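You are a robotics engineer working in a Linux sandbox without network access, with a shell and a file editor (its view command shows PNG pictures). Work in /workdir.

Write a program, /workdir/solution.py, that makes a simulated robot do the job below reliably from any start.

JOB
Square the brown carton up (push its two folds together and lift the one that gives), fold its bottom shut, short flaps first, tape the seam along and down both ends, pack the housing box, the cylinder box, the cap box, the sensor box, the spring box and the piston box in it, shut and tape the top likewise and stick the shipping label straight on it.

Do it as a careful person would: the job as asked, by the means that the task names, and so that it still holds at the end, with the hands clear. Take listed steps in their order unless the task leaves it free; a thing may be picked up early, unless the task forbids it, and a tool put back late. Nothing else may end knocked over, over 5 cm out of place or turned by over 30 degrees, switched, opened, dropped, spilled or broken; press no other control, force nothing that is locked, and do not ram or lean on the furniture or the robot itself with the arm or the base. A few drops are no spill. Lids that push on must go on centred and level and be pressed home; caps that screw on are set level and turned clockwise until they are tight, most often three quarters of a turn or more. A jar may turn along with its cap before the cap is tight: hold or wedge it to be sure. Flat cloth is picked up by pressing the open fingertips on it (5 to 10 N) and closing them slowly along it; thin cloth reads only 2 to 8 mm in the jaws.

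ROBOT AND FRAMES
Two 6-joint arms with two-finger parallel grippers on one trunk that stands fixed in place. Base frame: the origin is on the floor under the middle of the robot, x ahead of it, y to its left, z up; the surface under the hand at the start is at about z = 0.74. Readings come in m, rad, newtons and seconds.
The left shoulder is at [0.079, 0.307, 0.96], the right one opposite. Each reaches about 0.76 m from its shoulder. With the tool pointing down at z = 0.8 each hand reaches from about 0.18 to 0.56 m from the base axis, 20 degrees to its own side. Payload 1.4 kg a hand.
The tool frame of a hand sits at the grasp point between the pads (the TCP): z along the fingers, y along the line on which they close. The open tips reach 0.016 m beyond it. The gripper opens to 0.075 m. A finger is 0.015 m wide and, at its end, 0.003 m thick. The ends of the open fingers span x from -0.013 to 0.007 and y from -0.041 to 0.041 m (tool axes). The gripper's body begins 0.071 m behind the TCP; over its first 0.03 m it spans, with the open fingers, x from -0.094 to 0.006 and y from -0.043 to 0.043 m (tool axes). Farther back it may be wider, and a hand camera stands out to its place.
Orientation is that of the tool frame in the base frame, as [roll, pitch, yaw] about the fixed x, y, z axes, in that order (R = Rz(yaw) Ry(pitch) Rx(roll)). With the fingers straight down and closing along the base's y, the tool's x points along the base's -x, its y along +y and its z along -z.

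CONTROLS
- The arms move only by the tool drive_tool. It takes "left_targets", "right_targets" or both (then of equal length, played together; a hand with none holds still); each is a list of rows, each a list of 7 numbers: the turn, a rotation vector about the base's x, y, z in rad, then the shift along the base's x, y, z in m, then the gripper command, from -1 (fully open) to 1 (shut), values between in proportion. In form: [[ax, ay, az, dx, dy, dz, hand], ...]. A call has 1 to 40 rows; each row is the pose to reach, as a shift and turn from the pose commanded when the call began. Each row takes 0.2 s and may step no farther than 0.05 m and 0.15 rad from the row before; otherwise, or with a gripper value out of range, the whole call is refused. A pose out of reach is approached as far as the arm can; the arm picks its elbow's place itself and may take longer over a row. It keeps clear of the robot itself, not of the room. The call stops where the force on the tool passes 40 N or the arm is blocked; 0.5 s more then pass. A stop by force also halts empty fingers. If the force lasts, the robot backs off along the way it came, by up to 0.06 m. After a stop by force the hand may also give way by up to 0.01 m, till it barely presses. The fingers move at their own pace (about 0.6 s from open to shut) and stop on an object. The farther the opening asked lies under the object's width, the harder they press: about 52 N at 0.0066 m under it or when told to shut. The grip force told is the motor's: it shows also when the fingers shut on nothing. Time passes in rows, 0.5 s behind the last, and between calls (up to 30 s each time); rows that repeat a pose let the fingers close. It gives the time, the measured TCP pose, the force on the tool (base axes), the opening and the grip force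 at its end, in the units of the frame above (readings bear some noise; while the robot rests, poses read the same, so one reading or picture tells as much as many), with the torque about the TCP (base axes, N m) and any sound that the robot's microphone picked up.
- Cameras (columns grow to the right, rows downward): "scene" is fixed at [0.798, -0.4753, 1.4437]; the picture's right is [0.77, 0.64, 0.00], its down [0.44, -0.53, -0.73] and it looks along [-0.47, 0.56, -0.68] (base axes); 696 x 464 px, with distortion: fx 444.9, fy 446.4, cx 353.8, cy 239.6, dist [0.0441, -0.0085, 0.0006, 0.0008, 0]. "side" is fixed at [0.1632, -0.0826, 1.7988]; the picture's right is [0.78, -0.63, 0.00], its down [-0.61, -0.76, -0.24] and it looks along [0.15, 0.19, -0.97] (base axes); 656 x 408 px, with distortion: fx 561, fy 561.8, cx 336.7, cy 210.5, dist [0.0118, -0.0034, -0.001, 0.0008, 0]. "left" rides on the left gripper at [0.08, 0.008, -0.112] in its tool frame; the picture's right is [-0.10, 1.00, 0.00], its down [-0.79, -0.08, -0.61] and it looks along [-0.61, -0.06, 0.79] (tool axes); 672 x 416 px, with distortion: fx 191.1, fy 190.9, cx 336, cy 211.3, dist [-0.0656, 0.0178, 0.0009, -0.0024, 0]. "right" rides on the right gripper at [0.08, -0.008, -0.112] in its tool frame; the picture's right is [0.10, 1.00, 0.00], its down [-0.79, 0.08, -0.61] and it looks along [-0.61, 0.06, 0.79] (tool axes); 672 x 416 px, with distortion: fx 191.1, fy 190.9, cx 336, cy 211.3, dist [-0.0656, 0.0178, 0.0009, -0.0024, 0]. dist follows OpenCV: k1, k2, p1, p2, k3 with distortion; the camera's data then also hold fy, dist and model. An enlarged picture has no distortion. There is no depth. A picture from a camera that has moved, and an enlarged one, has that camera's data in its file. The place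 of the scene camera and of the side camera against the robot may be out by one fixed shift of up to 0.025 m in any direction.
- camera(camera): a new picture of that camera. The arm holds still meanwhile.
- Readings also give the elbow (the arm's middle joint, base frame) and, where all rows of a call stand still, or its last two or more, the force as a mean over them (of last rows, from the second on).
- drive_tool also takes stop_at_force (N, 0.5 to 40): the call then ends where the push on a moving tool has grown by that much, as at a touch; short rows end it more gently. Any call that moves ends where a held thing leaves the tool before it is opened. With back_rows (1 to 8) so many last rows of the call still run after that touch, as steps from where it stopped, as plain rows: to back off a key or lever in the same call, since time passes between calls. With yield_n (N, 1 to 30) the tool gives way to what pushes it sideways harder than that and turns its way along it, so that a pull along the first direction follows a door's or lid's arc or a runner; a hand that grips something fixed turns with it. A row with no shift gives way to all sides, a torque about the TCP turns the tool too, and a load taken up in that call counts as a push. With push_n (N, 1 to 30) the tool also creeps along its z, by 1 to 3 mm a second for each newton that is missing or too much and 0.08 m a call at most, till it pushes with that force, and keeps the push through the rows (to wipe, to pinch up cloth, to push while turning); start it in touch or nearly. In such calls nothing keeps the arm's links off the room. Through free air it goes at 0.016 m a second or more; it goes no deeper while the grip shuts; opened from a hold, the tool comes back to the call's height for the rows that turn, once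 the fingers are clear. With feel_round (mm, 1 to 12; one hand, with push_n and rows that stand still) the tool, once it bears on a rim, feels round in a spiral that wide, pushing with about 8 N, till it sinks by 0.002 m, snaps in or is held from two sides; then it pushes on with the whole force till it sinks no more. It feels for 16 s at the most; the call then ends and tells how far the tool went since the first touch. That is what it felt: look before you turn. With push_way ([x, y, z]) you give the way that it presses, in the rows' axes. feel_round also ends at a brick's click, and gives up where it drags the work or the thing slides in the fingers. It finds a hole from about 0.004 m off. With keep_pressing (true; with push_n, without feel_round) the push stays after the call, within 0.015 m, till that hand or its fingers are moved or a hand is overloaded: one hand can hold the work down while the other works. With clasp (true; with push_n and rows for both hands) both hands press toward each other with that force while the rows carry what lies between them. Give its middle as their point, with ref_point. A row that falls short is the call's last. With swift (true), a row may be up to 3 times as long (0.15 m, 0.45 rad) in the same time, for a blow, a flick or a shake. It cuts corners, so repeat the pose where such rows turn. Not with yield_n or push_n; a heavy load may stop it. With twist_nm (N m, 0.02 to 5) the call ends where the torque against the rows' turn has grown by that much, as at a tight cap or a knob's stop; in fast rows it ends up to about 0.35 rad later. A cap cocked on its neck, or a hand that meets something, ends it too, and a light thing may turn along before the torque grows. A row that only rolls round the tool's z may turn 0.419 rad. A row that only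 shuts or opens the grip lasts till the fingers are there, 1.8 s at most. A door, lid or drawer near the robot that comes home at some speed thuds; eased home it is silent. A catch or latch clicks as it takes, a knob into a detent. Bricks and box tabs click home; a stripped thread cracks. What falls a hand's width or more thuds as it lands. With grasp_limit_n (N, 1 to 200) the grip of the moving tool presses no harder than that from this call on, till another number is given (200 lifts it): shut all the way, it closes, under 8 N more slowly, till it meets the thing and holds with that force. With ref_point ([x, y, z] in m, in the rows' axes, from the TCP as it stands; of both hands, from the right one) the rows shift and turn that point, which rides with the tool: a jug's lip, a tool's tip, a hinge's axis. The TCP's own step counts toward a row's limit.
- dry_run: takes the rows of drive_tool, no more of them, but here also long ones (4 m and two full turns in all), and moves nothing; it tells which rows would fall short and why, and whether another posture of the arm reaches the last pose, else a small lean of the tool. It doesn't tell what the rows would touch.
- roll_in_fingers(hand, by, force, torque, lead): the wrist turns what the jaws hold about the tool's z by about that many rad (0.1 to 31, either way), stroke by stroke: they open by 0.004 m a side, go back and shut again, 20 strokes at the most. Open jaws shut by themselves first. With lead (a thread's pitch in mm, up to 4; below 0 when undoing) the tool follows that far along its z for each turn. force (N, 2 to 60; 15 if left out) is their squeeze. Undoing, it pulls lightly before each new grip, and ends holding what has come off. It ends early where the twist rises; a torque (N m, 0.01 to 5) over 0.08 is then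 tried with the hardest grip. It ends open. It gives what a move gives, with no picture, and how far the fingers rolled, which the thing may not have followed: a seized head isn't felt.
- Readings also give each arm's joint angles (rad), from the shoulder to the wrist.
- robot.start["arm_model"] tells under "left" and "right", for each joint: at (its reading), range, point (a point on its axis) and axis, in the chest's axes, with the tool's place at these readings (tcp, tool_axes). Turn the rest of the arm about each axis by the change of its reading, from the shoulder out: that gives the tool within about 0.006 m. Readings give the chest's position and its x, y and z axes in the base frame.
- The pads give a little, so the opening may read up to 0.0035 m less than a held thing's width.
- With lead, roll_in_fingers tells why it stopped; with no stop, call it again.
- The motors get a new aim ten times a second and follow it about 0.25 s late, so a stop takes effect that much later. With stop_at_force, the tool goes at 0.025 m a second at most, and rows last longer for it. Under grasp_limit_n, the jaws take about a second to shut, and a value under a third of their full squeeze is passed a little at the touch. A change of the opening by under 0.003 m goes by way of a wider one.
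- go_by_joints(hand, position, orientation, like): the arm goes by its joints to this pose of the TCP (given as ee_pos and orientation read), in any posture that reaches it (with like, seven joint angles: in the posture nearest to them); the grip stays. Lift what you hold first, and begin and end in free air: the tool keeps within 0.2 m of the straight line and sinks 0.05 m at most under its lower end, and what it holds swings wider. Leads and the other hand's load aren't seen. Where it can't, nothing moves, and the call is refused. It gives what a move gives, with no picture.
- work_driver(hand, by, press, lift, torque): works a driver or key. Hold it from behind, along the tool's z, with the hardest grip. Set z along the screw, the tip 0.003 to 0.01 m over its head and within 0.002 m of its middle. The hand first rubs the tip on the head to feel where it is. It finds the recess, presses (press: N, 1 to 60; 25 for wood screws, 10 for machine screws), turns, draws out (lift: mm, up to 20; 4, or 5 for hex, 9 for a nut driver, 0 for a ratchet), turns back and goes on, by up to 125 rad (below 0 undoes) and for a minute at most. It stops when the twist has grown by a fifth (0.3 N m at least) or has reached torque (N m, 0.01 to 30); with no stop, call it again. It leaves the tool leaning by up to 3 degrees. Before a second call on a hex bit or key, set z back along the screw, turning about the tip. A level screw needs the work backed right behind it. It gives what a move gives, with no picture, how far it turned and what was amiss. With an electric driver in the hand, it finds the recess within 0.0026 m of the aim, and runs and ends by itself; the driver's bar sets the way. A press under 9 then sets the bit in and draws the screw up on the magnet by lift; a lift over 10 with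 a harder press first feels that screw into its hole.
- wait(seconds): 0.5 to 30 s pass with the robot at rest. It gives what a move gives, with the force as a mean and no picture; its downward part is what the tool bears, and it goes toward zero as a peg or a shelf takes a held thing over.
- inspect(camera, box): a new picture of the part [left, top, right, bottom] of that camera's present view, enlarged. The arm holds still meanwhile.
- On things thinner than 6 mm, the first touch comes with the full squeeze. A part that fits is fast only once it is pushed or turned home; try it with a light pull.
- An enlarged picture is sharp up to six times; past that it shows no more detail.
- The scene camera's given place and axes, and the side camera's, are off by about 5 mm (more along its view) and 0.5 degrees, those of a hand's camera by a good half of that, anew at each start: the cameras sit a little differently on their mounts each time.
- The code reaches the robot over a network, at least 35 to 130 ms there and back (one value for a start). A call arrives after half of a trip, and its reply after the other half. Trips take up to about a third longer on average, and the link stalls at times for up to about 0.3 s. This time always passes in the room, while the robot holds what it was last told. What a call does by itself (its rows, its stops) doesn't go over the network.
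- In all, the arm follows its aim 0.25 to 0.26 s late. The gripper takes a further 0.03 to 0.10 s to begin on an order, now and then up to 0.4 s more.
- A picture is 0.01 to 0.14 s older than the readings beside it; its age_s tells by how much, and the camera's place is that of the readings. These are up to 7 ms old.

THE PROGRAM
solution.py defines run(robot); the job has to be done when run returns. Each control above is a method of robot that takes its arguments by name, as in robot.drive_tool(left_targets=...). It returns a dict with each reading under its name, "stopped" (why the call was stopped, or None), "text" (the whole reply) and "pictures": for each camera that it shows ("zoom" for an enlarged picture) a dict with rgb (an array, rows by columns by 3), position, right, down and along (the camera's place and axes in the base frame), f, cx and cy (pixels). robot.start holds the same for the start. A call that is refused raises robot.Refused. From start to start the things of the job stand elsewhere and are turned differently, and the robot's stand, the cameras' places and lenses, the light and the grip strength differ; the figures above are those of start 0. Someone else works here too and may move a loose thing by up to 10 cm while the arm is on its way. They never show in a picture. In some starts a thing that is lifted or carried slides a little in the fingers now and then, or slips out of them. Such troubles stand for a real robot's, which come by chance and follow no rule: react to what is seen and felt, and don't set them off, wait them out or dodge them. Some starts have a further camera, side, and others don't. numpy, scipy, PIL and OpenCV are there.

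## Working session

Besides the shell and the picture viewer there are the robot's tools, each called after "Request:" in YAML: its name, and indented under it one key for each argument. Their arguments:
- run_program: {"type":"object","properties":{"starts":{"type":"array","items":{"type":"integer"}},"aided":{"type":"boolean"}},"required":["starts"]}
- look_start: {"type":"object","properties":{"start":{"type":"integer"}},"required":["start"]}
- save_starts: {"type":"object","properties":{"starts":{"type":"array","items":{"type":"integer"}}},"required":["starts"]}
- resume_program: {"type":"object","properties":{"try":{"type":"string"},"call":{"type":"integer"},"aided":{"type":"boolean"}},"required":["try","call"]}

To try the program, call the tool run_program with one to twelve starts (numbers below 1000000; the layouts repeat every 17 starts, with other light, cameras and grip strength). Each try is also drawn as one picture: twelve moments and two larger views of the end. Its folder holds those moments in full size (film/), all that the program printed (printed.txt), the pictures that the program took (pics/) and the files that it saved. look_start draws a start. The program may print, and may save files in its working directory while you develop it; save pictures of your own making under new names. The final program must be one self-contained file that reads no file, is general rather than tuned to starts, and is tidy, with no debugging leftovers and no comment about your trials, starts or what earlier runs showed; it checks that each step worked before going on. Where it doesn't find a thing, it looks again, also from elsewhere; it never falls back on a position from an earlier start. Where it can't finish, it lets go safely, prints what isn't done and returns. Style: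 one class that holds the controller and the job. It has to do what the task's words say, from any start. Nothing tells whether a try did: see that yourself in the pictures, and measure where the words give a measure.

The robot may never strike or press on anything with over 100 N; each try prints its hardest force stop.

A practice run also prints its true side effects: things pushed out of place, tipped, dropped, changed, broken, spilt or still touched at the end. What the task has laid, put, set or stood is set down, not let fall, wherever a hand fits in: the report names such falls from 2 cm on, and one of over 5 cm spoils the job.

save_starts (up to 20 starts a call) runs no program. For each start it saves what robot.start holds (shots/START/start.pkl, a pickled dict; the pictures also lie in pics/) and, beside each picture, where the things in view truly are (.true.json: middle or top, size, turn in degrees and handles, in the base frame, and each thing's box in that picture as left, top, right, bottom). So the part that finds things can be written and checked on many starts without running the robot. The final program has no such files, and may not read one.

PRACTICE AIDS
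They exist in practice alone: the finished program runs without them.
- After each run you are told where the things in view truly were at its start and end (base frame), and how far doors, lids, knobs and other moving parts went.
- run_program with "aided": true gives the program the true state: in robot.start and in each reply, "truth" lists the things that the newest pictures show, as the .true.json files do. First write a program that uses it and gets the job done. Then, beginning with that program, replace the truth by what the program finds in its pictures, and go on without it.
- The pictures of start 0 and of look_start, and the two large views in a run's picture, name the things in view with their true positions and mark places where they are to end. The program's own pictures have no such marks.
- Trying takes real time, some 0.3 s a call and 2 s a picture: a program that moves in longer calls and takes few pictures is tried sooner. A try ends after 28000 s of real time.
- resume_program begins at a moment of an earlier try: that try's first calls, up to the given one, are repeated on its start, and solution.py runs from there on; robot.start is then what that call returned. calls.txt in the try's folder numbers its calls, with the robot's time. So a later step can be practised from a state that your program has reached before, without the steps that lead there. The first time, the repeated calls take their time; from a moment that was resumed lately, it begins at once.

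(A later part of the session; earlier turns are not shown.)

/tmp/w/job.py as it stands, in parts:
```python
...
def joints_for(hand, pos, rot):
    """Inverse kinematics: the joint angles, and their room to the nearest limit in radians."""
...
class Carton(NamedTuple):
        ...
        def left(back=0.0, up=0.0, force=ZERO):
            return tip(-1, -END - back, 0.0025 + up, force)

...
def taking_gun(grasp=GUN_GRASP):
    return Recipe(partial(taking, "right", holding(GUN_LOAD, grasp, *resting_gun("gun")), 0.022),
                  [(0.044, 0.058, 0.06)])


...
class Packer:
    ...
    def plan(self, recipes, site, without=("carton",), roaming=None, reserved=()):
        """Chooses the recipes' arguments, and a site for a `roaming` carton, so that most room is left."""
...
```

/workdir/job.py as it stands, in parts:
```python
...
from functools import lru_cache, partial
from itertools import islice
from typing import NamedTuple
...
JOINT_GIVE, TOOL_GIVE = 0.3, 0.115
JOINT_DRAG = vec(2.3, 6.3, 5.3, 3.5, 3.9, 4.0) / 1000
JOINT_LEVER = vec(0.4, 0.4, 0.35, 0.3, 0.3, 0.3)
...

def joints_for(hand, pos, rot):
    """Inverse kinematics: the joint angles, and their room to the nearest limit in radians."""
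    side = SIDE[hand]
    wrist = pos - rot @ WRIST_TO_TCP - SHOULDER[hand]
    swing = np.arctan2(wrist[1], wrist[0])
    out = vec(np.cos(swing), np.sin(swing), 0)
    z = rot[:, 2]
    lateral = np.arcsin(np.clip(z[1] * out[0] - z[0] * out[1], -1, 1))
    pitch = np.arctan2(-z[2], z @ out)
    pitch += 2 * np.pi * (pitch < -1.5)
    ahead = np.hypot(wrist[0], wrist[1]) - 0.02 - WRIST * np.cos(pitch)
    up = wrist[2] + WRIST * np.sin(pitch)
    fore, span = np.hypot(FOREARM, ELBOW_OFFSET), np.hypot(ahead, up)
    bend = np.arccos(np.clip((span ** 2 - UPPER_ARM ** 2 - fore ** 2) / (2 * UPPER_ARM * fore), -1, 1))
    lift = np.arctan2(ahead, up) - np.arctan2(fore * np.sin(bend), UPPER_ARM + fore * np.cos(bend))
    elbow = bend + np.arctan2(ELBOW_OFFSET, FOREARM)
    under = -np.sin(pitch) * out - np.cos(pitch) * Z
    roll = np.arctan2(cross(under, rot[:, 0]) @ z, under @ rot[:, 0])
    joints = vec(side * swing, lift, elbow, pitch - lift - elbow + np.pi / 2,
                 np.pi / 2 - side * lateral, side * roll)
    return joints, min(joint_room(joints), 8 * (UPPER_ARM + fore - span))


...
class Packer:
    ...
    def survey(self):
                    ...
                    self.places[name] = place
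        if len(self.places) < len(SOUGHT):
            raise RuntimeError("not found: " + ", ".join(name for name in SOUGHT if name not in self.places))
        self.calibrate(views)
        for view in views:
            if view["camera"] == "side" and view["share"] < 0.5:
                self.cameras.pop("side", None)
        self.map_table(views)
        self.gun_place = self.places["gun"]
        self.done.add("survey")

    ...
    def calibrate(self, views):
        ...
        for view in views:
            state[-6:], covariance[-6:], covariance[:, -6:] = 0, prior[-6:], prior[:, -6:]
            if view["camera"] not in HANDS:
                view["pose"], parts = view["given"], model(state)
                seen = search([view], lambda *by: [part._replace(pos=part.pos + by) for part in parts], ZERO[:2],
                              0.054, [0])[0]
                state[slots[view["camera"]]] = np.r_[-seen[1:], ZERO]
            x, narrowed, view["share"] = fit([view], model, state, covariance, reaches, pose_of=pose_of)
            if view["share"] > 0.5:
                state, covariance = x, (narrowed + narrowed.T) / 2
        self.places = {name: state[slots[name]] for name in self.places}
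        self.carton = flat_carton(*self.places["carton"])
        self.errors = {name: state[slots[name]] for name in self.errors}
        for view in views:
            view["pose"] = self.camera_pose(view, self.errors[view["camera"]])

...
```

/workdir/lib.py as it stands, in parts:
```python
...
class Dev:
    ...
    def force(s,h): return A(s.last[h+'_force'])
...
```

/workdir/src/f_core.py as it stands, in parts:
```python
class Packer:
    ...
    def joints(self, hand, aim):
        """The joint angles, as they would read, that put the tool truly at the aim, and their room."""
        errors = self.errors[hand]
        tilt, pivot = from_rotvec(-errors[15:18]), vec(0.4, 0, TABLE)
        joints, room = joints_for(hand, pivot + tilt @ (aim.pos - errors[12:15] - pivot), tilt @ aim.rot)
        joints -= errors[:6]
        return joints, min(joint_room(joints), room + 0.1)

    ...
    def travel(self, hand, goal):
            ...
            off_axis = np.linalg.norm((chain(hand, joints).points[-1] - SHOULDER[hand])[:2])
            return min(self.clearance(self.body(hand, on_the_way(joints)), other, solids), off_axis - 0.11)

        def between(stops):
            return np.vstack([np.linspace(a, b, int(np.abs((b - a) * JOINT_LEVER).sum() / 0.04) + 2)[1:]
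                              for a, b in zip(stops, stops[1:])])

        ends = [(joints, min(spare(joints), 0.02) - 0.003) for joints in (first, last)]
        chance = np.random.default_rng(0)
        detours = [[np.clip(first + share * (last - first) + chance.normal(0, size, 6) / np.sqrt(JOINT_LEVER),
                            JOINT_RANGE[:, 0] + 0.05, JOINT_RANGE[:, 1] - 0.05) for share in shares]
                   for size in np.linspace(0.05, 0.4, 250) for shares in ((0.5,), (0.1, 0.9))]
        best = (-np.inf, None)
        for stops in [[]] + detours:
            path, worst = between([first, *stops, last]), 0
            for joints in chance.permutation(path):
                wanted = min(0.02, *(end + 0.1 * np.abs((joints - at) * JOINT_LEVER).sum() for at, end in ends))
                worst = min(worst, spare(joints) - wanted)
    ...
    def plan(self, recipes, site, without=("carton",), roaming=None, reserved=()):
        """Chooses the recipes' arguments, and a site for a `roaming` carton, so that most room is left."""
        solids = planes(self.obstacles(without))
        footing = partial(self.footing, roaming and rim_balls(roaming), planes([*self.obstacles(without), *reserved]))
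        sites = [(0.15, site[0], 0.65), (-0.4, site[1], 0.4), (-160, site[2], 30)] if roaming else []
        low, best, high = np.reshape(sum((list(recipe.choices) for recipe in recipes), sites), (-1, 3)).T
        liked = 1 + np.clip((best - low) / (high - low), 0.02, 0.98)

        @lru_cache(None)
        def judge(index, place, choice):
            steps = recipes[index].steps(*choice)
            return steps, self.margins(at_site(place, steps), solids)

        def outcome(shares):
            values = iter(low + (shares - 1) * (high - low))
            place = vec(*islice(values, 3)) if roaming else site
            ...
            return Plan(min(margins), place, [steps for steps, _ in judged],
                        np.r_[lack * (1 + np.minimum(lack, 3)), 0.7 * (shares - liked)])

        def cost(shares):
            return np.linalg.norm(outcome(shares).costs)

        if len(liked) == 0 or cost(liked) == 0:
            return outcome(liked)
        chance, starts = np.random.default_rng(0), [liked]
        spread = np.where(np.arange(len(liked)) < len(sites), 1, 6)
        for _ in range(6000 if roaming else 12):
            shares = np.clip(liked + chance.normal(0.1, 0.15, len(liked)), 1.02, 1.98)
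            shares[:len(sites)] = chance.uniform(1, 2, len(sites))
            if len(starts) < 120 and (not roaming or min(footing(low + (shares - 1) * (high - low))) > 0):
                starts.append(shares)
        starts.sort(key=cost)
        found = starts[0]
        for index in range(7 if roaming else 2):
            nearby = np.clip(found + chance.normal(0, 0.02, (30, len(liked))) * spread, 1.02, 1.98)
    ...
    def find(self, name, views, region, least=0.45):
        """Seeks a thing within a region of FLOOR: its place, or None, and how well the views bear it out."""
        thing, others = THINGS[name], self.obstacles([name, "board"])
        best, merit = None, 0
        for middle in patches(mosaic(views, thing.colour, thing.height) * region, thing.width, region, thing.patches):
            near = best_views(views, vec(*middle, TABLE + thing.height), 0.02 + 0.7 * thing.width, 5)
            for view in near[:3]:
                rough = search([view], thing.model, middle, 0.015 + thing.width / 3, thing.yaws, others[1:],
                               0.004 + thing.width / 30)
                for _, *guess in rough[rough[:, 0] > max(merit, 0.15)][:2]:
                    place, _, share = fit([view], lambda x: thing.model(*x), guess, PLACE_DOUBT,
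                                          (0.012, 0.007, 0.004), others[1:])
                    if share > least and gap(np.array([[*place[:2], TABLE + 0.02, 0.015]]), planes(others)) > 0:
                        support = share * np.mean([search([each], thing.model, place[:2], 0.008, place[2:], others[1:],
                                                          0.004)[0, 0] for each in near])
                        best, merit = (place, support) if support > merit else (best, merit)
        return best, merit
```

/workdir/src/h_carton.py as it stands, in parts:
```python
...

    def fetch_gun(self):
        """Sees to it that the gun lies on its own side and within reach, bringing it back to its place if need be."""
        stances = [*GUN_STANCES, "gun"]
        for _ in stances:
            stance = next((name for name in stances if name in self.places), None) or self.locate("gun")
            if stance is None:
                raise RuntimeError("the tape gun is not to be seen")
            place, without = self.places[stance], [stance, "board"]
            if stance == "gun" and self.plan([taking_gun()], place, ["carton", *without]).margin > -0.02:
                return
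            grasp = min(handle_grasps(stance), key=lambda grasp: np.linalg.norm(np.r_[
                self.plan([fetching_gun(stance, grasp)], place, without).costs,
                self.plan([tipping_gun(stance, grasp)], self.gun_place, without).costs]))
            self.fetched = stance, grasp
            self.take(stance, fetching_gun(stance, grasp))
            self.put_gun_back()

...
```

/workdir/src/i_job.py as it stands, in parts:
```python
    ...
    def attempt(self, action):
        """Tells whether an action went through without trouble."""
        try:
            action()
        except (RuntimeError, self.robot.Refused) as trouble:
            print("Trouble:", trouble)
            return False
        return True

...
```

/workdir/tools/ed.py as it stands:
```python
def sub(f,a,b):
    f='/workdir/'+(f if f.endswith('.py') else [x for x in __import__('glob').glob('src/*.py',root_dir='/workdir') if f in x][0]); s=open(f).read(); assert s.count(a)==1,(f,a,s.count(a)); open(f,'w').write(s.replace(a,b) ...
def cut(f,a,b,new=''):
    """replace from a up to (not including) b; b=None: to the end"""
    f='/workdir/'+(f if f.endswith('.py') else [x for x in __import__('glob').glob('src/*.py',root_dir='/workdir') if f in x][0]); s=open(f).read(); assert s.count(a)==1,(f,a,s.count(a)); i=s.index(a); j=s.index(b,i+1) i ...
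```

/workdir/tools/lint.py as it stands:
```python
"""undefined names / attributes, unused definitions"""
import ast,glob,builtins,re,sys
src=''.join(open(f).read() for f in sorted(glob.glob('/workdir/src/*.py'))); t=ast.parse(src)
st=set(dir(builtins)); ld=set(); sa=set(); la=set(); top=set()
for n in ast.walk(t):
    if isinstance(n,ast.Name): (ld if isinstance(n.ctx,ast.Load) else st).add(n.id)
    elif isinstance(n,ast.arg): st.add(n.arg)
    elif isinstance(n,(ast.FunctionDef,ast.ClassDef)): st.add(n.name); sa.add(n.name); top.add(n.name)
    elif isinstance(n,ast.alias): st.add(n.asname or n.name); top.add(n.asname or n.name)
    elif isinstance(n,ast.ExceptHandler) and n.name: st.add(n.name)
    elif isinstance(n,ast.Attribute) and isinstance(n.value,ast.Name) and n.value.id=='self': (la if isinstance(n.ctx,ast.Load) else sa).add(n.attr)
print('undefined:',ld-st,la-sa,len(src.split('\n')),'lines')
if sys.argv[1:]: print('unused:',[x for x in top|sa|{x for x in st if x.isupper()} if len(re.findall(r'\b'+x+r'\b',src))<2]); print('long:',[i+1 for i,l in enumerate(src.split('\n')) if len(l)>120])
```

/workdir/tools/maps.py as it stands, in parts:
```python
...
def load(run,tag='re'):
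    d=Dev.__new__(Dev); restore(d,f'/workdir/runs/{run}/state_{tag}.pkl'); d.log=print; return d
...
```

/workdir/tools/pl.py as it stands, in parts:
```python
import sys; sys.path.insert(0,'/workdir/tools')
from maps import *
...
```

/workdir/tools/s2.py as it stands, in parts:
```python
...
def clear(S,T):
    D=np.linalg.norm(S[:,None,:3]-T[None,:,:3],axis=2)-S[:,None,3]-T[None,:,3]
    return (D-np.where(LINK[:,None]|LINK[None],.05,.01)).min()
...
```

```bash
cd /workdir; sed -n 200,466p src/c_vision.py
```

```text
    k1, k2, p1, p2, k3 = view["dist"]
    r = x * x + y * y
    gain = 1 + r * (k1 + r * (k2 + r * k3))
    bent = np.stack([x * gain + 2 * p1 * x * y + p2 * (r + 2 * x * x),
                     y * gain + p1 * (r + 2 * y * y) + 2 * p2 * x * y], -1)
    return np.where(r[..., None] < 6, bent * view["focal"] + view["middle"], -999)


def rays(view, pixels):
    """Unit directions of pixels in the base frame."""
    (fx, fy), (cx, cy) = view["focal"], view["middle"]
    flat = cv2.undistortPointsIter(np.asarray(pixels, float).reshape(-1, 1, 2),
                                   np.array([[fx, 0, cx], [0, fy, cy], [0, 0, 1]]), view["dist"],
                                   None, None, (3, 20, 1e-7))[:, 0]
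    ways = np.column_stack([flat, np.ones(len(flat))]) @ view["pose"][1].T
    return ways / np.linalg.norm(ways, axis=1)[:, None]


def sample(image, pixels):
    """The image's values at an array of pixels; zero outside it."""
    flat = pixels.reshape(-1, 2).astype(np.float32)
    grid = np.resize(flat, (len(flat) // 1024 + 1, 1024, 2))
    values = cv2.remap(image, grid[..., 0], grid[..., 1], cv2.INTER_LINEAR)
    return values.reshape(-1, *image.shape[2:])[:len(flat)].reshape(pixels.shape[:-1] + image.shape[2:])


def first_hits(origin, ways, parts):
    """Distance to, index of and face normal of the first part that each ray meets."""
    nearest, which, normal = np.full(len(ways), np.inf), np.full(len(ways), -1), np.zeros((len(ways), 3))
    for index, part in enumerate(parts):
        normals = part.shape.normals @ part.rot.T
        slope = ways @ normals.T + 1e-12
        reach = (part.shape.offsets - normals @ (origin - part.pos)) / slope
        entries = np.where(slope < 0, reach, -np.inf)
        enter = entries.max(1)
        hit = (enter < np.where(slope > 0, reach, np.inf).min(1)) & (enter > 0) & (enter < nearest)
        nearest[hit], which[hit], normal[hit] = enter[hit], index, normals[entries.argmax(1)[hit]]
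    return nearest, which, normal


def outline(view, parts, screens=(), spacing=0.008):
    """Points on the edges of the parts that should show in the view; `screens` only hide them."""
    eye = view["pose"][0]
    owner, local, along, outward = [], [], [], []
    for index, part in enumerate(parts):
        shape = part.shape
        facing = shape.normals @ (part.rot.T @ (eye - part.pos)) > shape.offsets
        for edge in np.flatnonzero(facing[shape.faces[:, 0]] != facing[shape.faces[:, 1]]):
            run = shape.ends[edge] - shape.starts[edge]
            count = int(np.linalg.norm(run) / spacing + 0.5)
            if count and part.colour:
                local.append(shape.starts[edge] + np.outer((np.arange(count) + 0.5) / count, run))
                owner += [index] * count
                along += [part.rot @ unit(run)] * count
                outward += [part.rot @ shape.normals[shape.faces[edge]].sum(0)] * count
    owner, local = np.array(owner, int), np.vstack(local + [np.zeros((0, 3))])
    along, outward = np.reshape(along, (-1, 3)), np.reshape(outward, (-1, 3))
    points = on_parts(parts, owner, local)
    distance = np.linalg.norm(points - eye, axis=1)
    ways = (points - eye) / distance[:, None]
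    aside = np.cross(ways, along)
    aside *= (np.sign((aside * outward).sum(1)) / (np.linalg.norm(aside, axis=1) + 1e-9))[:, None]
    solids = list(parts) + list(screens)
    nudge = aside / distance[:, None]
    before, _, own_face = first_hits(eye, ways - 0.004 * nudge, solids)
    beyond, behind, next_face = first_hits(eye, ways + 0.004 * nudge, solids)
    colours = np.array([part.colour for part in solids] + [""])
    inner = colours[behind] == colours[owner]
    pixel = project(view, points)
    tangent = project(view, points + 0.001 * along) - pixel
    normal = tangent[:, ::-1] * (1, -1) / (np.linalg.norm(tangent, axis=1)[:, None] + 1e-9)
    scale = (normal * (project(view, points + 0.001 * aside) - pixel)).sum(1) / 0.001
    normal *= np.sign(scale)[:, None]
    keep = (np.minimum(before, beyond) > distance - 0.015) & (np.abs(scale) > 50)
    keep &= first_hits(eye, ways, solids)[0] > distance - 0.002
    keep &= ~inner | ((own_face * next_face).sum(1) < 0.7)
    if view["free"] is not None:
        keep &= sample(view["free"], pixel) > 0.9
    return Edges(*(field[keep] for field in (owner, local, pixel, normal, inner, np.abs(scale))))


def on_parts(parts, owner, local):
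    """Points given in their parts' frames, in the base frame."""
    rots, origins = np.array([part.rot for part in parts]), np.array([part.pos for part in parts])
    return np.einsum("nij,nj->ni", rots[owner], local) + origins[owner]


def match(view, parts, edges, reach):
    """Seeks each edge point across its edge, as far as `reach`: the pixels found and their quality."""
    if not len(edges.part):
        return edges.pixel, np.zeros(0)
    span = np.clip(reach * edges.scale, 3, 60)
    steps = np.arange(-int(span.max()) - 5, int(span.max()) + 6)
    tangent = edges.normal[:, ::-1] * (1, -1)
    lines = (edges.pixel[:, None, None] + steps[:, None, None] * edges.normal[:, None, None]
             + vec(-1.5, 0, 1.5)[:, None] * tangent[:, None, None])
    like = np.zeros(lines.shape[:2])
    colours = np.array([part.colour for part in parts])[edges.part]
    for colour in set(colours):
        like[colours == colour] = sample(likeness(view, colour), lines[colours == colour]).mean(2)
    shade = sample(view["rgb"], lines).mean(2)
    slope = np.linalg.norm(np.gradient(shade, axis=1), axis=2)
    inside = np.maximum(np.roll(like, 1, 1), (np.roll(like, 2, 1) + np.roll(like, 3, 1)) / 2)
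    outside = (np.roll(like, -2, 1) + np.roll(like, -3, 1) + np.roll(like, -4, 1)) / 3
    fits = np.where(edges.inner[:, None], 0.6 * inside * outside, np.clip(inside - outside, 0, 1))
    quality = fits * slope / (slope + np.where(edges.inner, 6, 2)[:, None])
    quality *= (slope >= np.roll(slope, 1, 1)) & (slope >= np.roll(slope, -1, 1)) & (np.abs(steps) <= span[:, None])
    free = sample(view["free"], lines[:, :, 1])
    quality *= (np.roll(free, 4, 1) > 0.9) & (np.roll(free, -4, 1) > 0.9)
    best = (quality * np.exp(-(steps / span[:, None]) ** 2)).argmax(1)
    rows = np.arange(len(best))
    low, top, high = (slope[rows, (best + k) % len(steps)] for k in (-1, 0, 1))
    offset = steps[best] + np.clip(0.5 * (high - low) / (2 * top - low - high + 1e-6), -0.5, 0.5)
    return edges.pixel + offset[:, None] * edges.normal, quality[rows, best]


def sightings(view, parts, reach, screens=(), spacing=0.008):
    """The edge points that were found, at the pixels where they were, and how many were sought."""
    edges = outline(view, parts, screens, spacing)
    pixel, quality = match(view, parts, edges, reach)
    return Edges(*(field[quality > 0.25] for field in edges._replace(pixel=pixel))), np.sum(~edges.inner)


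def misses(view, parts, edges, pose=None):
    """How far, in metres at the thing, the model's edges lie from where they were seen."""
    pixel = project(view, on_parts(parts, edges.part, edges.local), pose)
    return np.clip(((pixel - edges.pixel) * edges.normal).sum(1) / edges.scale, -0.1, 0.1)


def fit(views, model, guess, spread, reaches=(0.02, 0.012, 0.007, 0.004), screens=(), pose_of=None):
    """Fits the numbers of a model, and by `pose_of` those of the camera, to the edges in the views.

    `spread` gives the guess's standard deviations, or its covariance. Returns the numbers, their
    covariance and the share of the outline that was found where the model puts it.
    """
    guess, spread = np.array(guess, float), np.array(spread, float)
    covariance = np.diag(spread ** 2) if spread.ndim == 1 else spread
    whiten = np.linalg.inv(np.linalg.cholesky(covariance))
    steps = 0.01 * np.sqrt(np.diag(covariance))

    def gaps(x):
        parts = model(x)
        return np.concatenate([misses(view, parts, edges, pose_of and pose_of(x))
                               for view, (edges, _) in zip(views, seen)])

    def residuals(x):
        return np.r_[gaps(x) / noise, whiten @ (x - guess)]

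    x = guess
    for reach in reaches:
        for view in views if pose_of else ():
            view["pose"] = pose_of(x)
        seen = [sightings(view, model(x), reach, screens) for view in views]
        inner = np.concatenate([edges.inner for edges, _ in seen])
        blur = np.concatenate([1 / edges.scale for edges, _ in seen])
        noise = np.hypot(reach / 3, blur) * np.where(inner, 2, 1)
        x = least_squares(residuals, x, steps, 1, np.r_[np.full(len(noise), 0.7), np.full(len(x), np.inf)])
    now = residuals(x)
    good = np.abs(gaps(x)) < np.hypot(0.002, blur)
    slopes = np.column_stack([residuals(x + step) - now for step in np.diag(steps)]) / steps
    slopes = slopes[np.r_[good, np.ones(len(x), bool)]]
    return x, np.linalg.inv(slopes.T @ slopes), np.sum(good & ~inner) / (sum(n for _, n in seen) + 4)


def cover(view, parts, others, middle):
    """The area that looks like card, less all other, that the parts cover in a view where no other card shows."""
    grid = np.stack(np.meshgrid(*(np.arange(2, size, 4) for size in view["free"].shape[::-1])), -1).reshape(-1, 2)
    (eye, rot), ways = view["pose"], rays(view, grid)
    covered = np.isin(first_hits(eye, ways, [*parts, *others])[1], range(len(parts)))
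    covered &= first_hits(eye, ways, [part for part in others if part.colour == "card"])[1] < 0
    area = (4 * np.linalg.norm(middle - eye) / view["focal"][0]) ** 2 * (ways @ rot[:, 2]) ** 3
    return (area * (2 * sample(likeness(view, "card"), grid) - 1))[covered & (sample(view["free"], grid) > 0.9)].sum()


def inner_edges(view, parts, screens):
    """How many more points of the edges between faces of one colour show in a view than chance would bring."""
    edges = outline(view, parts, screens)
    pixel, quality = match(view, parts, edges, 0.004)
    found = (quality > 0.25) & (np.linalg.norm(pixel - edges.pixel, axis=1) < np.hypot(0.002 * edges.scale, 1))
    return (found - 0.4)[edges.inner].sum()


def search(views, model, middle, radius, yaws, screens=(), step=0.006):
    """Tries a model at all places within `radius` of the middle: rows of score, x, y and yaw, best first."""
    shifts = np.mgrid[-radius:radius + 1e-6:step, -radius:radius + 1e-6:step, 0:1].reshape(3, -1).T
    found = []
    for yaw in yaws:
        parts, score = model(*middle, yaw), np.zeros(len(shifts))
        for view in views:
            edges = outline({**view, "free": None}, parts, screens, 0.012)
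            colours = np.array([part.colour for part in parts])[edges.part]
            for colour in set(colours):
                use = (colours == colour) & ~edges.inner
                pixels = project(view, on_parts(parts, edges.part[use], edges.local[use]) + shifts[:, None])
                across = edges.normal[use] * np.maximum(0.55 * step * edges.scale[use], 1.5)[:, None]
                like = likeness(view, colour)
                score += ((sample(like, pixels - across) - sample(like, pixels + across))
                          * sample(view["free"], pixels)).sum(1) / np.sum(~edges.inner)
        found.append((score.max(), *(middle + shifts[score.argmax(), :2]), yaw))
    peaks = [row for k, row in enumerate(found) if row[0] >= max(found[k - 1][0], found[(k + 1) % len(found)][0])]
    return np.array(sorted(peaks, reverse=True))


CELL = 0.01
FLOOR = np.stack(np.meshgrid(np.arange(-0.3, 1.0, CELL), np.arange(-0.9, 0.9, CELL), indexing="ij"), -1)


def from_above(view, image, height):
    """The image laid on the grid FLOOR at this height."""
    return sample(image, project(view, np.dstack([FLOOR, np.full(FLOOR.shape[:2], height)])))


def on_floor(grid, points):
    return sample(grid, ((points[..., :2] - FLOOR[0, 0]) / CELL)[..., ::-1])


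def mosaic(views, colour, height):
    """For each cell of FLOOR, how much it looks like the colour at this height above the table."""
    like = sum(from_above(view, likeness(view, colour) * view["free"], TABLE + height) for view in views)
    return like / (sum(from_above(view, view["free"], TABLE + height) for view in views) + 0.3)


def patches(cover, width, region, count):
    """The middles of the clearest patches of about this width within a region of FLOOR."""
    blur = width / CELL / 3
    cover = (cv2.GaussianBlur(cover, (0, 0), blur) - 0.9 * cv2.GaussianBlur(cover, (0, 0), 2 * blur)) * region
    middles = []
    while len(middles) < count and cover.max() > 0.03:
        middles.append(FLOOR[np.unravel_index(cover.argmax(), cover.shape)])
        cover[np.linalg.norm(FLOOR - middles[-1], axis=2) < width] = 0
    return middles


def best_views(views, point, radius, count):
    """The views that show most of a disc round the point, largest and from highest up."""
    def worth(view):
        ring = project(view, [point + radius * heading(angle) for angle in range(0, 360, 30)])
        sight = view["pose"][0] - point
        return sample(view["free"], ring).mean() ** 4 * view["focal"][0] * sight[2] ** 2 / np.linalg.norm(sight) ** 3

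    return sorted(views, key=worth, reverse=True)[:count]


def footprint(parts, margin=0.0):
    """The cells of FLOOR under the parts."""
    cells = np.zeros(FLOOR.shape[:2], np.uint8)
    for part in parts:
        corners = ((part.shape.starts @ part.rot.T + part.pos)[:, :2] - FLOOR[0, 0]) / CELL
        cv2.fillConvexPoly(cells, cv2.convexHull(np.round(corners[:, ::-1]).astype(np.int32)), 1)
    size = 2 * round(margin / CELL) + 1
    return cv2.dilate(cells, np.ones((size, size), np.uint8)) > 0


def depth_within(cells):
    """For each cell of FLOOR, how deep it lies within a region; below zero outside it."""
    return CELL * (cv2.distanceTransform(cells, cv2.DIST_L2, 5) - cv2.distanceTransform(1 - cells, cv2.DIST_L2, 5))


def colour_cast(view, tone):
    """A camera's colour cast and brightness, told by the green top of the table."""
    near = (np.abs(FLOOR[..., 0] - 0.45) < 0.25) & (np.abs(FLOOR[..., 1]) < 0.5)
    tones = from_above(view, tone, TABLE)[near & (from_above(view, np.ones_like(tone[..., 0]), TABLE) > 0.99)]
    green = -tones[:, 0] - tones[:, 1]
    rough = np.median(tones[(green > np.percentile(green, 75)) & (green < np.percentile(green, 97))], 0)
    table = np.median(tones[np.linalg.norm(tones[:, :2] - rough[:2], axis=1) < 0.06], 0)
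    return (table - TABLE_TONE).astype(np.float32)
```

```bash
cd /workdir; cat > /tmp/e1.py <<'E'
import sys; sys.path.insert(0,'/workdir/tools')
from ed import *
sub('b_arm','def joints_for(hand, pos, rot):','def joints_for(hand, pos, rot, least_bend=0.0):')
sub('b_arm','/ (2 * UPPER_ARM * fore), -1, 1))','/ (2 * UPPER_ARM * fore), -1, np.cos(least_bend)))')
sub('b_arm','JOINT_DRAG = ','LEAST_BEND = 0.28  # With the elbow any straighter, the joints\' friction reads as a great force.\nJOINT_DRAG = ')
sub('f_core','tilt @ aim.rot)\n        joints -=','tilt @ aim.rot, LEAST_BEND)\n        joints -=')
sub('f_core','''        liked = 1 + np.clip((best - low) / (high - low), 0.02, 0.98)
''','''        chance = np.random.default_rng(self.retries)
        liked = 1 + np.clip(chance.normal((best - low) / (high - low), 0.1 * (self.retries > 1)), 0.02, 0.98)
''')
sub('f_core','''        chance, starts = np.random.default_rng(0), [liked]
        spread = np.where(np.arange(len(liked)) < len(sites), 1, 6)
''','''        starts, spread = [liked], np.where(np.arange(len(liked)) < len(sites), 1, 6)
''')
sub('f_core','''        """Chooses the recipes' arguments, and a site for a `roaming` carton, so that most room is left."""
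''','''        """Chooses the recipes' arguments, and a site for a `roaming` carton, so that most room is left.

        After repeated trouble the choices vary a little.
        """
''')
sub('f_core','chance = np.random.default_rng(0)\n        detours','chance = np.random.default_rng(self.retries)\n        detours')
sub('f_core','''        return best, merit
''','''        for view in views:
            view["maps"].clear()
        return best, merit
''')
sub('g_survey','''            if view["share"] > 0.5:
''','''            view["maps"].clear()
            if view["share"] > 0.5:
''')
sub('g_survey','''        self.gun_place = self.places["gun"]
''','''        self.gun_place = self.handy_place(self.places["gun"])
''')
sub('h_carton','''    def fetch_gun(self):''','''    def handy_place(self, place):
        """This place for the gun or, if it is hard to take up there, a better one close by."""
        def room(there):
            return min(0.005, *(self.plan([taking_gun()], there + by * Z, ["carton", "gun"]).margin for by in (0, 7)))

        return max((place + by for by in product((0, 0.02, -0.02), (0, 0.02, -0.02), (0, -8, 8))), key=room)

    def fetch_gun(self):''')
sub('a_geom','import islice','import islice, product')
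sub('h_carton','''            if stance == "gun" and self.plan([taking_gun()], place, ["carton", *without]).margin > -0.02:
''','''            if stance == "gun" and self.plan([taking_gun()], place, ["carton", *without]).margin > enough:
''')
sub('h_carton','''        stances = [*GUN_STANCES, "gun"]
''','''        stances, enough = [*GUN_STANCES, "gun"], -0.003 if self.retries else -0.02
''')
sub('i_job','''            print("Trouble:", trouble)
''','''            print("Trouble:", trouble)
            self.retries += 1
''')
E
python3 /tmp/e1.py; python3 tools/lint.py x; python3 /tmp/m1.py | tail -5; cd /tmp/w; cat > /tmp/c2.py <<'E'
import sys; sys.path.insert(0,'/workdir/tools')
from pl import *
for run in sorted(glob.glob('/workdir/runs/10[01]_*')):
    d=load(run.split('/')[-1],'survey'); t=time.time(); p=d.places['gun']; q=d.handy_place(p)
    print(run[-3:],int(run[-3:])%17,f3(p),f3(q-p),[round(1e3*d.plan([taking_gun()],x,['carton','gun']).margin) for x in (p,p+7*Z,q,q+7*Z)],f'{time.time()-t:.1f}s')
E
python3 /tmp/c2.py
```

```text
undefined: set() {'corner', 'lying', 'upper', 'lower', 'site'} 2324 lines
unused: ['__init__']
long: []
calibrate ['300224', '300224', '242044']
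map_table ['301152', '301152', '242044']
survey ['302744', '302744', '242244']
[1, 1, 1, 1, 1, 1, 1, 1, 1, 1, 1, 1, 1, 1, 1, 1, 1, 1, 1]
freed ['302744', '302744', '242244']
   plan gun m2  0s
   plan gun m-3  0s
   plan gun m3  0s
   plan gun m-4  0s
   plan gun m-7  0s
   plan gun m2  0s
   plan gun m-3  0s
   plan gun m3  0s
   plan gun m-4  0s
   plan gun m-7  0s
   plan gun m2  0s
   plan gun m-3  0s
   plan gun m5  0s
   plan gun m3  0s
   plan gun m-4  0s
   plan gun m-7  0s
122 3 [0.393 -0.420 -96.323] [0.000 0.000 0.000] [22, 17, 22, 17] 0.4s
133 14 [0.441 -0.414 -97.279] [0.000 0.000 0.000] [27, 27, 27, 27] 0.1s
   plan gun m-4  0s
   plan gun m-6  0s
   plan gun m-23  0s
   plan gun m3  0s
   plan gun m1  0s
   plan gun m-16  0s
   plan gun m-10  0s
   plan gun m-13  0s
   plan gun m-30  0s
   plan gun m-3  0s
   plan gun m-5  0s
   plan gun m-22  0s
   plan gun m4  0s
   plan gun m2  0s
   plan gun m-15  0s
   plan gun m-9  0s
   plan gun m-11  0s
   plan gun m-28  0s
   plan gun m-5  0s
   plan gun m-7  0s
   plan gun m-25  0s
   plan gun m3  0s
   plan gun m0  0s
   plan gun m-17  0s
   plan gun m5  0s
   plan gun m-12  0s
   plan gun m-15  0s
   plan gun m-32  0s
   plan gun m-4  0s
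134 15 [0.420 -0.515 -86.576] [0.000 0.000 -8.000] [13, -4, 27, 15] 0.8s
   plan gun m0  0s
   plan gun m5  0s
   plan gun m3  0s
   plan gun m-12  0s
   plan gun m1  0s
   plan gun m5  0s
   plan gun m5  0s
135 16 [0.267 -0.398 -99.776] [0.000 0.000 0.000] [23, 27, 23, 27] 0.3s
   plan gun m-4  0s
   plan gun m5  0s
   plan gun m-5  0s
   plan gun m-8  0s
   plan gun m4  0s
   plan gun m-4  0s
   plan gun m-9  0s
   plan gun m-13  0s
   plan gun m-0  0s
   plan gun m-6  0s
   plan gun m5  0s
   plan gun m0  0s
   plan gun m-7  0s
   plan gun m-14  0s
   plan gun m-1  0s
   plan gun m-4  0s
   plan gun m0  0s
   plan gun m-1  0s
   plan gun m-5  0s
   plan gun m-8  0s
   plan gun m-5  0s
   plan gun m-8  0s
   plan gun m-1  0s
   plan gun m-4  0s
   plan gun m-9  0s
   plan gun m-12  0s
   plan gun m-5  0s
   plan gun m6  0s
   plan gun m-1  0s
   plan gun m-8  0s
   plan gun m-0  0s
   plan gun m-9  0s
   plan gun m-15  0s
140 4 [0.368 -0.481 -88.762] [0.000 0.000 0.000] [9, 7, 9, 7] 0.9s
   plan gun m-5  0s
   plan gun m5  0s
   plan gun m-5  0s
   plan gun m-5  0s
145 9 [0.342 -0.425 -81.028] [0.000 0.000 0.000] [27, 26, 27, 26] 0.2s
   plan gun m-4  0s
   plan gun m-9  0s
   plan gun m5  0s
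   plan gun m-4  0s
   plan gun m-9  0s
   plan gun m-12  0s
   plan gun m-4  0s
   plan gun m-9  0s
   plan gun m3  0s
   plan gun m-4  0s
   plan gun m-9  0s
   plan gun m-12  0s
   plan gun m-1  0s
   plan gun m-9  0s
   plan gun m-0  0s
   plan gun m-9  0s
   plan gun m-12  0s
148 12 [0.409 -0.363 -92.263] [0.000 0.000 0.000] [16, 11, 16, 11] 0.6s
149 13 [0.396 -0.360 -93.273] [0.000 0.000 0.000] [27, 27, 27, 27] 0.1s
   plan gun m-90  0s
   plan gun m-90  0s
   plan gun m-99  0s
   plan gun m-92  0s
   plan gun m-90  0s
   plan gun m-94  0s
   plan gun m-104  0s
   plan gun m-110  0s
   plan gun m-95  0s
   plan gun m-103  0s
   plan gun m-110  0s
   plan gun m-114  0s
   plan gun m-103  0s
   plan gun m-96  0s
   plan gun m-116  0s
   plan gun m-105  0s
   plan gun m-95  0s
   plan gun m-93  0s
   plan gun m-84  0s
   plan gun m-90  0s
   plan gun m-90  0s
   plan gun m-83  0s
   plan gun m-90  0s
   plan gun m-94  0s
   plan gun m-104  0s
   plan gun m-110  0s
   plan gun m-95  0s
   plan gun m-103  0s
   plan gun m-110  0s
   plan gun m-114  0s
   plan gun m-96  0s
   plan gun m-96  0s
   plan gun m-103  0s
   plan gun m-97  0s
   plan gun m-96  0s
   plan gun m-89  0s
   plan gun m-99  0s
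   plan gun m-90  0s
   plan gun m-113  0s
   plan gun m-101  0s
   plan gun m-90  0s
   plan gun m-94  0s
   plan gun m-104  0s
   plan gun m-110  0s
   plan gun m-100  0s
   plan gun m-103  0s
   plan gun m-110  0s
   plan gun m-100  0s
   plan gun m-117  0s
   plan gun m-103  0s
   plan gun m-127  0s
   plan gun m-118  0s
   plan gun m-101  0s
   plan gun m-93  0s
   plan gun m-90  0s
   plan gun m-90  0s
   plan gun m-90  0s
   plan gun m-83  0s
121 2 [-0.074 -0.529 81.636] [0.020 0.000 -8.000] [-90, -90, -90, -83] 1.3s
   plan gun m-3  0s
   plan gun m-5  0s
   plan gun m-22  0s
   plan gun m4  0s
   plan gun m2  0s
   plan gun m-15  0s
   plan gun m-1  0s
   plan gun m-10  0s
   plan gun m-0  0s
   plan gun m-12  0s
   plan gun m-29  0s
   plan gun m-3  0s
   plan gun m-5  0s
   plan gun m-22  0s
   plan gun m4  0s
   plan gun m2  0s
   plan gun m-15  0s
   plan gun m-2  0s
   plan gun m-9  0s
   plan gun m2  0s
   plan gun m-1  0s
   plan gun m-12  0s
   plan gun m-29  0s
   plan gun m-3  0s
   plan gun m-5  0s
   plan gun m-23  0s
   plan gun m5  0s
   plan gun m2  0s
   plan gun m-15  0s
   plan gun m4  0s
   plan gun m-10  0s
   plan gun m5  0s
   plan gun m-13  0s
   plan gun m-30  0s
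   plan gun m-3  0s
124 5 [0.435 -0.463 -80.294] [0.000 0.000 -8.000] [14, -3, 26, 16] 0.9s
   plan gun m-0  0s
   plan gun m-4  0s
   plan gun m-12  0s
   plan gun m-3  0s
   plan gun m-14  0s
   plan gun m-20  0s
   plan gun m-0  0s
   plan gun m-4  0s
   plan gun m-12  0s
   plan gun m-3  0s
   plan gun m-14  0s
   plan gun m-20  0s
   plan gun m-0  0s
   plan gun m-2  0s
   plan gun m-12  0s
   plan gun m-0  0s
   plan gun m-14  0s
   plan gun m-20  0s
125 6 [0.383 -0.520 -109.223] [0.000 0.000 0.000] [16, 8, 16, 8] 0.6s
   plan gun m-4  0s
   plan gun m-4  0s
   plan gun m-4  0s
   plan gun m4  0s
   plan gun m-10  0s
   plan gun m6  0s
   plan gun m-12  0s
   plan gun m-24  0s
   plan gun m4  0s
   plan gun m-10  0s
   plan gun m-12  0s
   plan gun m-24  0s
   plan gun m4  0s
   plan gun m-10  0s
   plan gun m6  0s
   plan gun m-12  0s
   plan gun m-24  0s
129 10 [0.307 -0.344 -74.083] [0.000 0.000 0.000] [22, 10, 22, 10] 1.0s
   plan gun m-3  0s
   plan gun m-20  0s
   plan gun m-1  0s
   plan gun m-22  0s
   plan gun m-38  0s
   plan gun m-3  0s
   plan gun m-19  0s
   plan gun m-0  0s
   plan gun m-22  0s
   plan gun m-37  0s
   plan gun m-4  0s
   plan gun m-20  0s
   plan gun m3  0s
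   plan gun m-2  0s
   plan gun m-23  0s
   plan gun m-38  0s
   plan gun m-0  0s
   plan gun m-2  0s
   plan gun m-18  0s
   plan gun m0  0s
   plan gun m-2  0s
   plan gun m-17  0s
   plan gun m-3  0s
   plan gun m-7  0s
   plan gun m3  0s
   plan gun m-2  0s
   plan gun m-7  0s
   plan gun m-18  0s
   plan gun m-23  0s
   plan gun m-40  0s
   plan gun m-5  0s
   plan gun m-21  0s
   plan gun m-42  0s
   plan gun m-58  0s
   plan gun m-23  0s
   plan gun m-39  0s
   plan gun m-4  0s
   plan gun m-20  0s
   plan gun m-41  0s
   plan gun m-57  0s
   plan gun m-24  0s
   plan gun m-40  0s
   plan gun m-5  0s
   plan gun m-21  0s
   plan gun m-43  0s
   plan gun m-58  0s
   plan gun m-3  0s
   plan gun m-20  0s
136 0 [0.244 -0.429 -89.104] [0.020 0.000 -8.000] [-3, -20, 23, 17] 1.4s
   plan gun m-7  0s
   plan gun m-10  0s
   plan gun m-28  0s
   plan gun m1  0s
   plan gun m-1  0s
   plan gun m-19  0s
   plan gun m-3  0s
   plan gun m-15  0s
   plan gun m5  0s
   plan gun m-2  0s
   plan gun m-18  0s
   plan gun m-36  0s
   plan gun m-6  0s
   plan gun m-8  0s
   plan gun m-26  0s
   plan gun m2  0s
   plan gun m-1  0s
   plan gun m-18  0s
   plan gun m-3  0s
   plan gun m-14  0s
   plan gun m1  0s
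   plan gun m-3  0s
   plan gun m-16  0s
   plan gun m-34  0s
   plan gun m-8  0s
   plan gun m-11  0s
   plan gun m-30  0s
   plan gun m1  0s
   plan gun m-2  0s
   plan gun m-20  0s
   plan gun m1  0s
   plan gun m-17  0s
   plan gun m3  0s
   plan gun m-20  0s
   plan gun m-38  0s
   plan gun m-7  0s
137 1 [0.391 -0.496 -82.400] [0.000 0.000 -8.000] [10, -7, 25, 12] 0.9s
150 14 [0.442 -0.416 -97.090] [0.000 0.000 0.000] [27, 27, 27, 27] 0.1s
   plan gun m-4  0s
   plan gun m5  0s
   plan gun m-6  0s
   plan gun m-9  0s
   plan gun m3  0s
   plan gun m-5  0s
   plan gun m-10  0s
   plan gun m-14  0s
   plan gun m-0  0s
   plan gun m-6  0s
   plan gun m5  0s
   plan gun m0  0s
   plan gun m-7  0s
   plan gun m-13  0s
   plan gun m-0  0s
   plan gun m-4  0s
   plan gun m0  0s
   plan gun m-0  0s
   plan gun m-4  0s
   plan gun m-7  0s
   plan gun m-6  0s
   plan gun m-9  0s
   plan gun m-1  0s
   plan gun m-5  0s
   plan gun m-10  0s
   plan gun m-12  0s
   plan gun m-5  0s
   plan gun m5  0s
   plan gun m-2  0s
   plan gun m-9  0s
   plan gun m-1  0s
   plan gun m-10  0s
   plan gun m-16  0s
157 4 [0.369 -0.482 -88.782] [0.000 0.000 0.000] [9, 8, 9, 8] 0.9s
```

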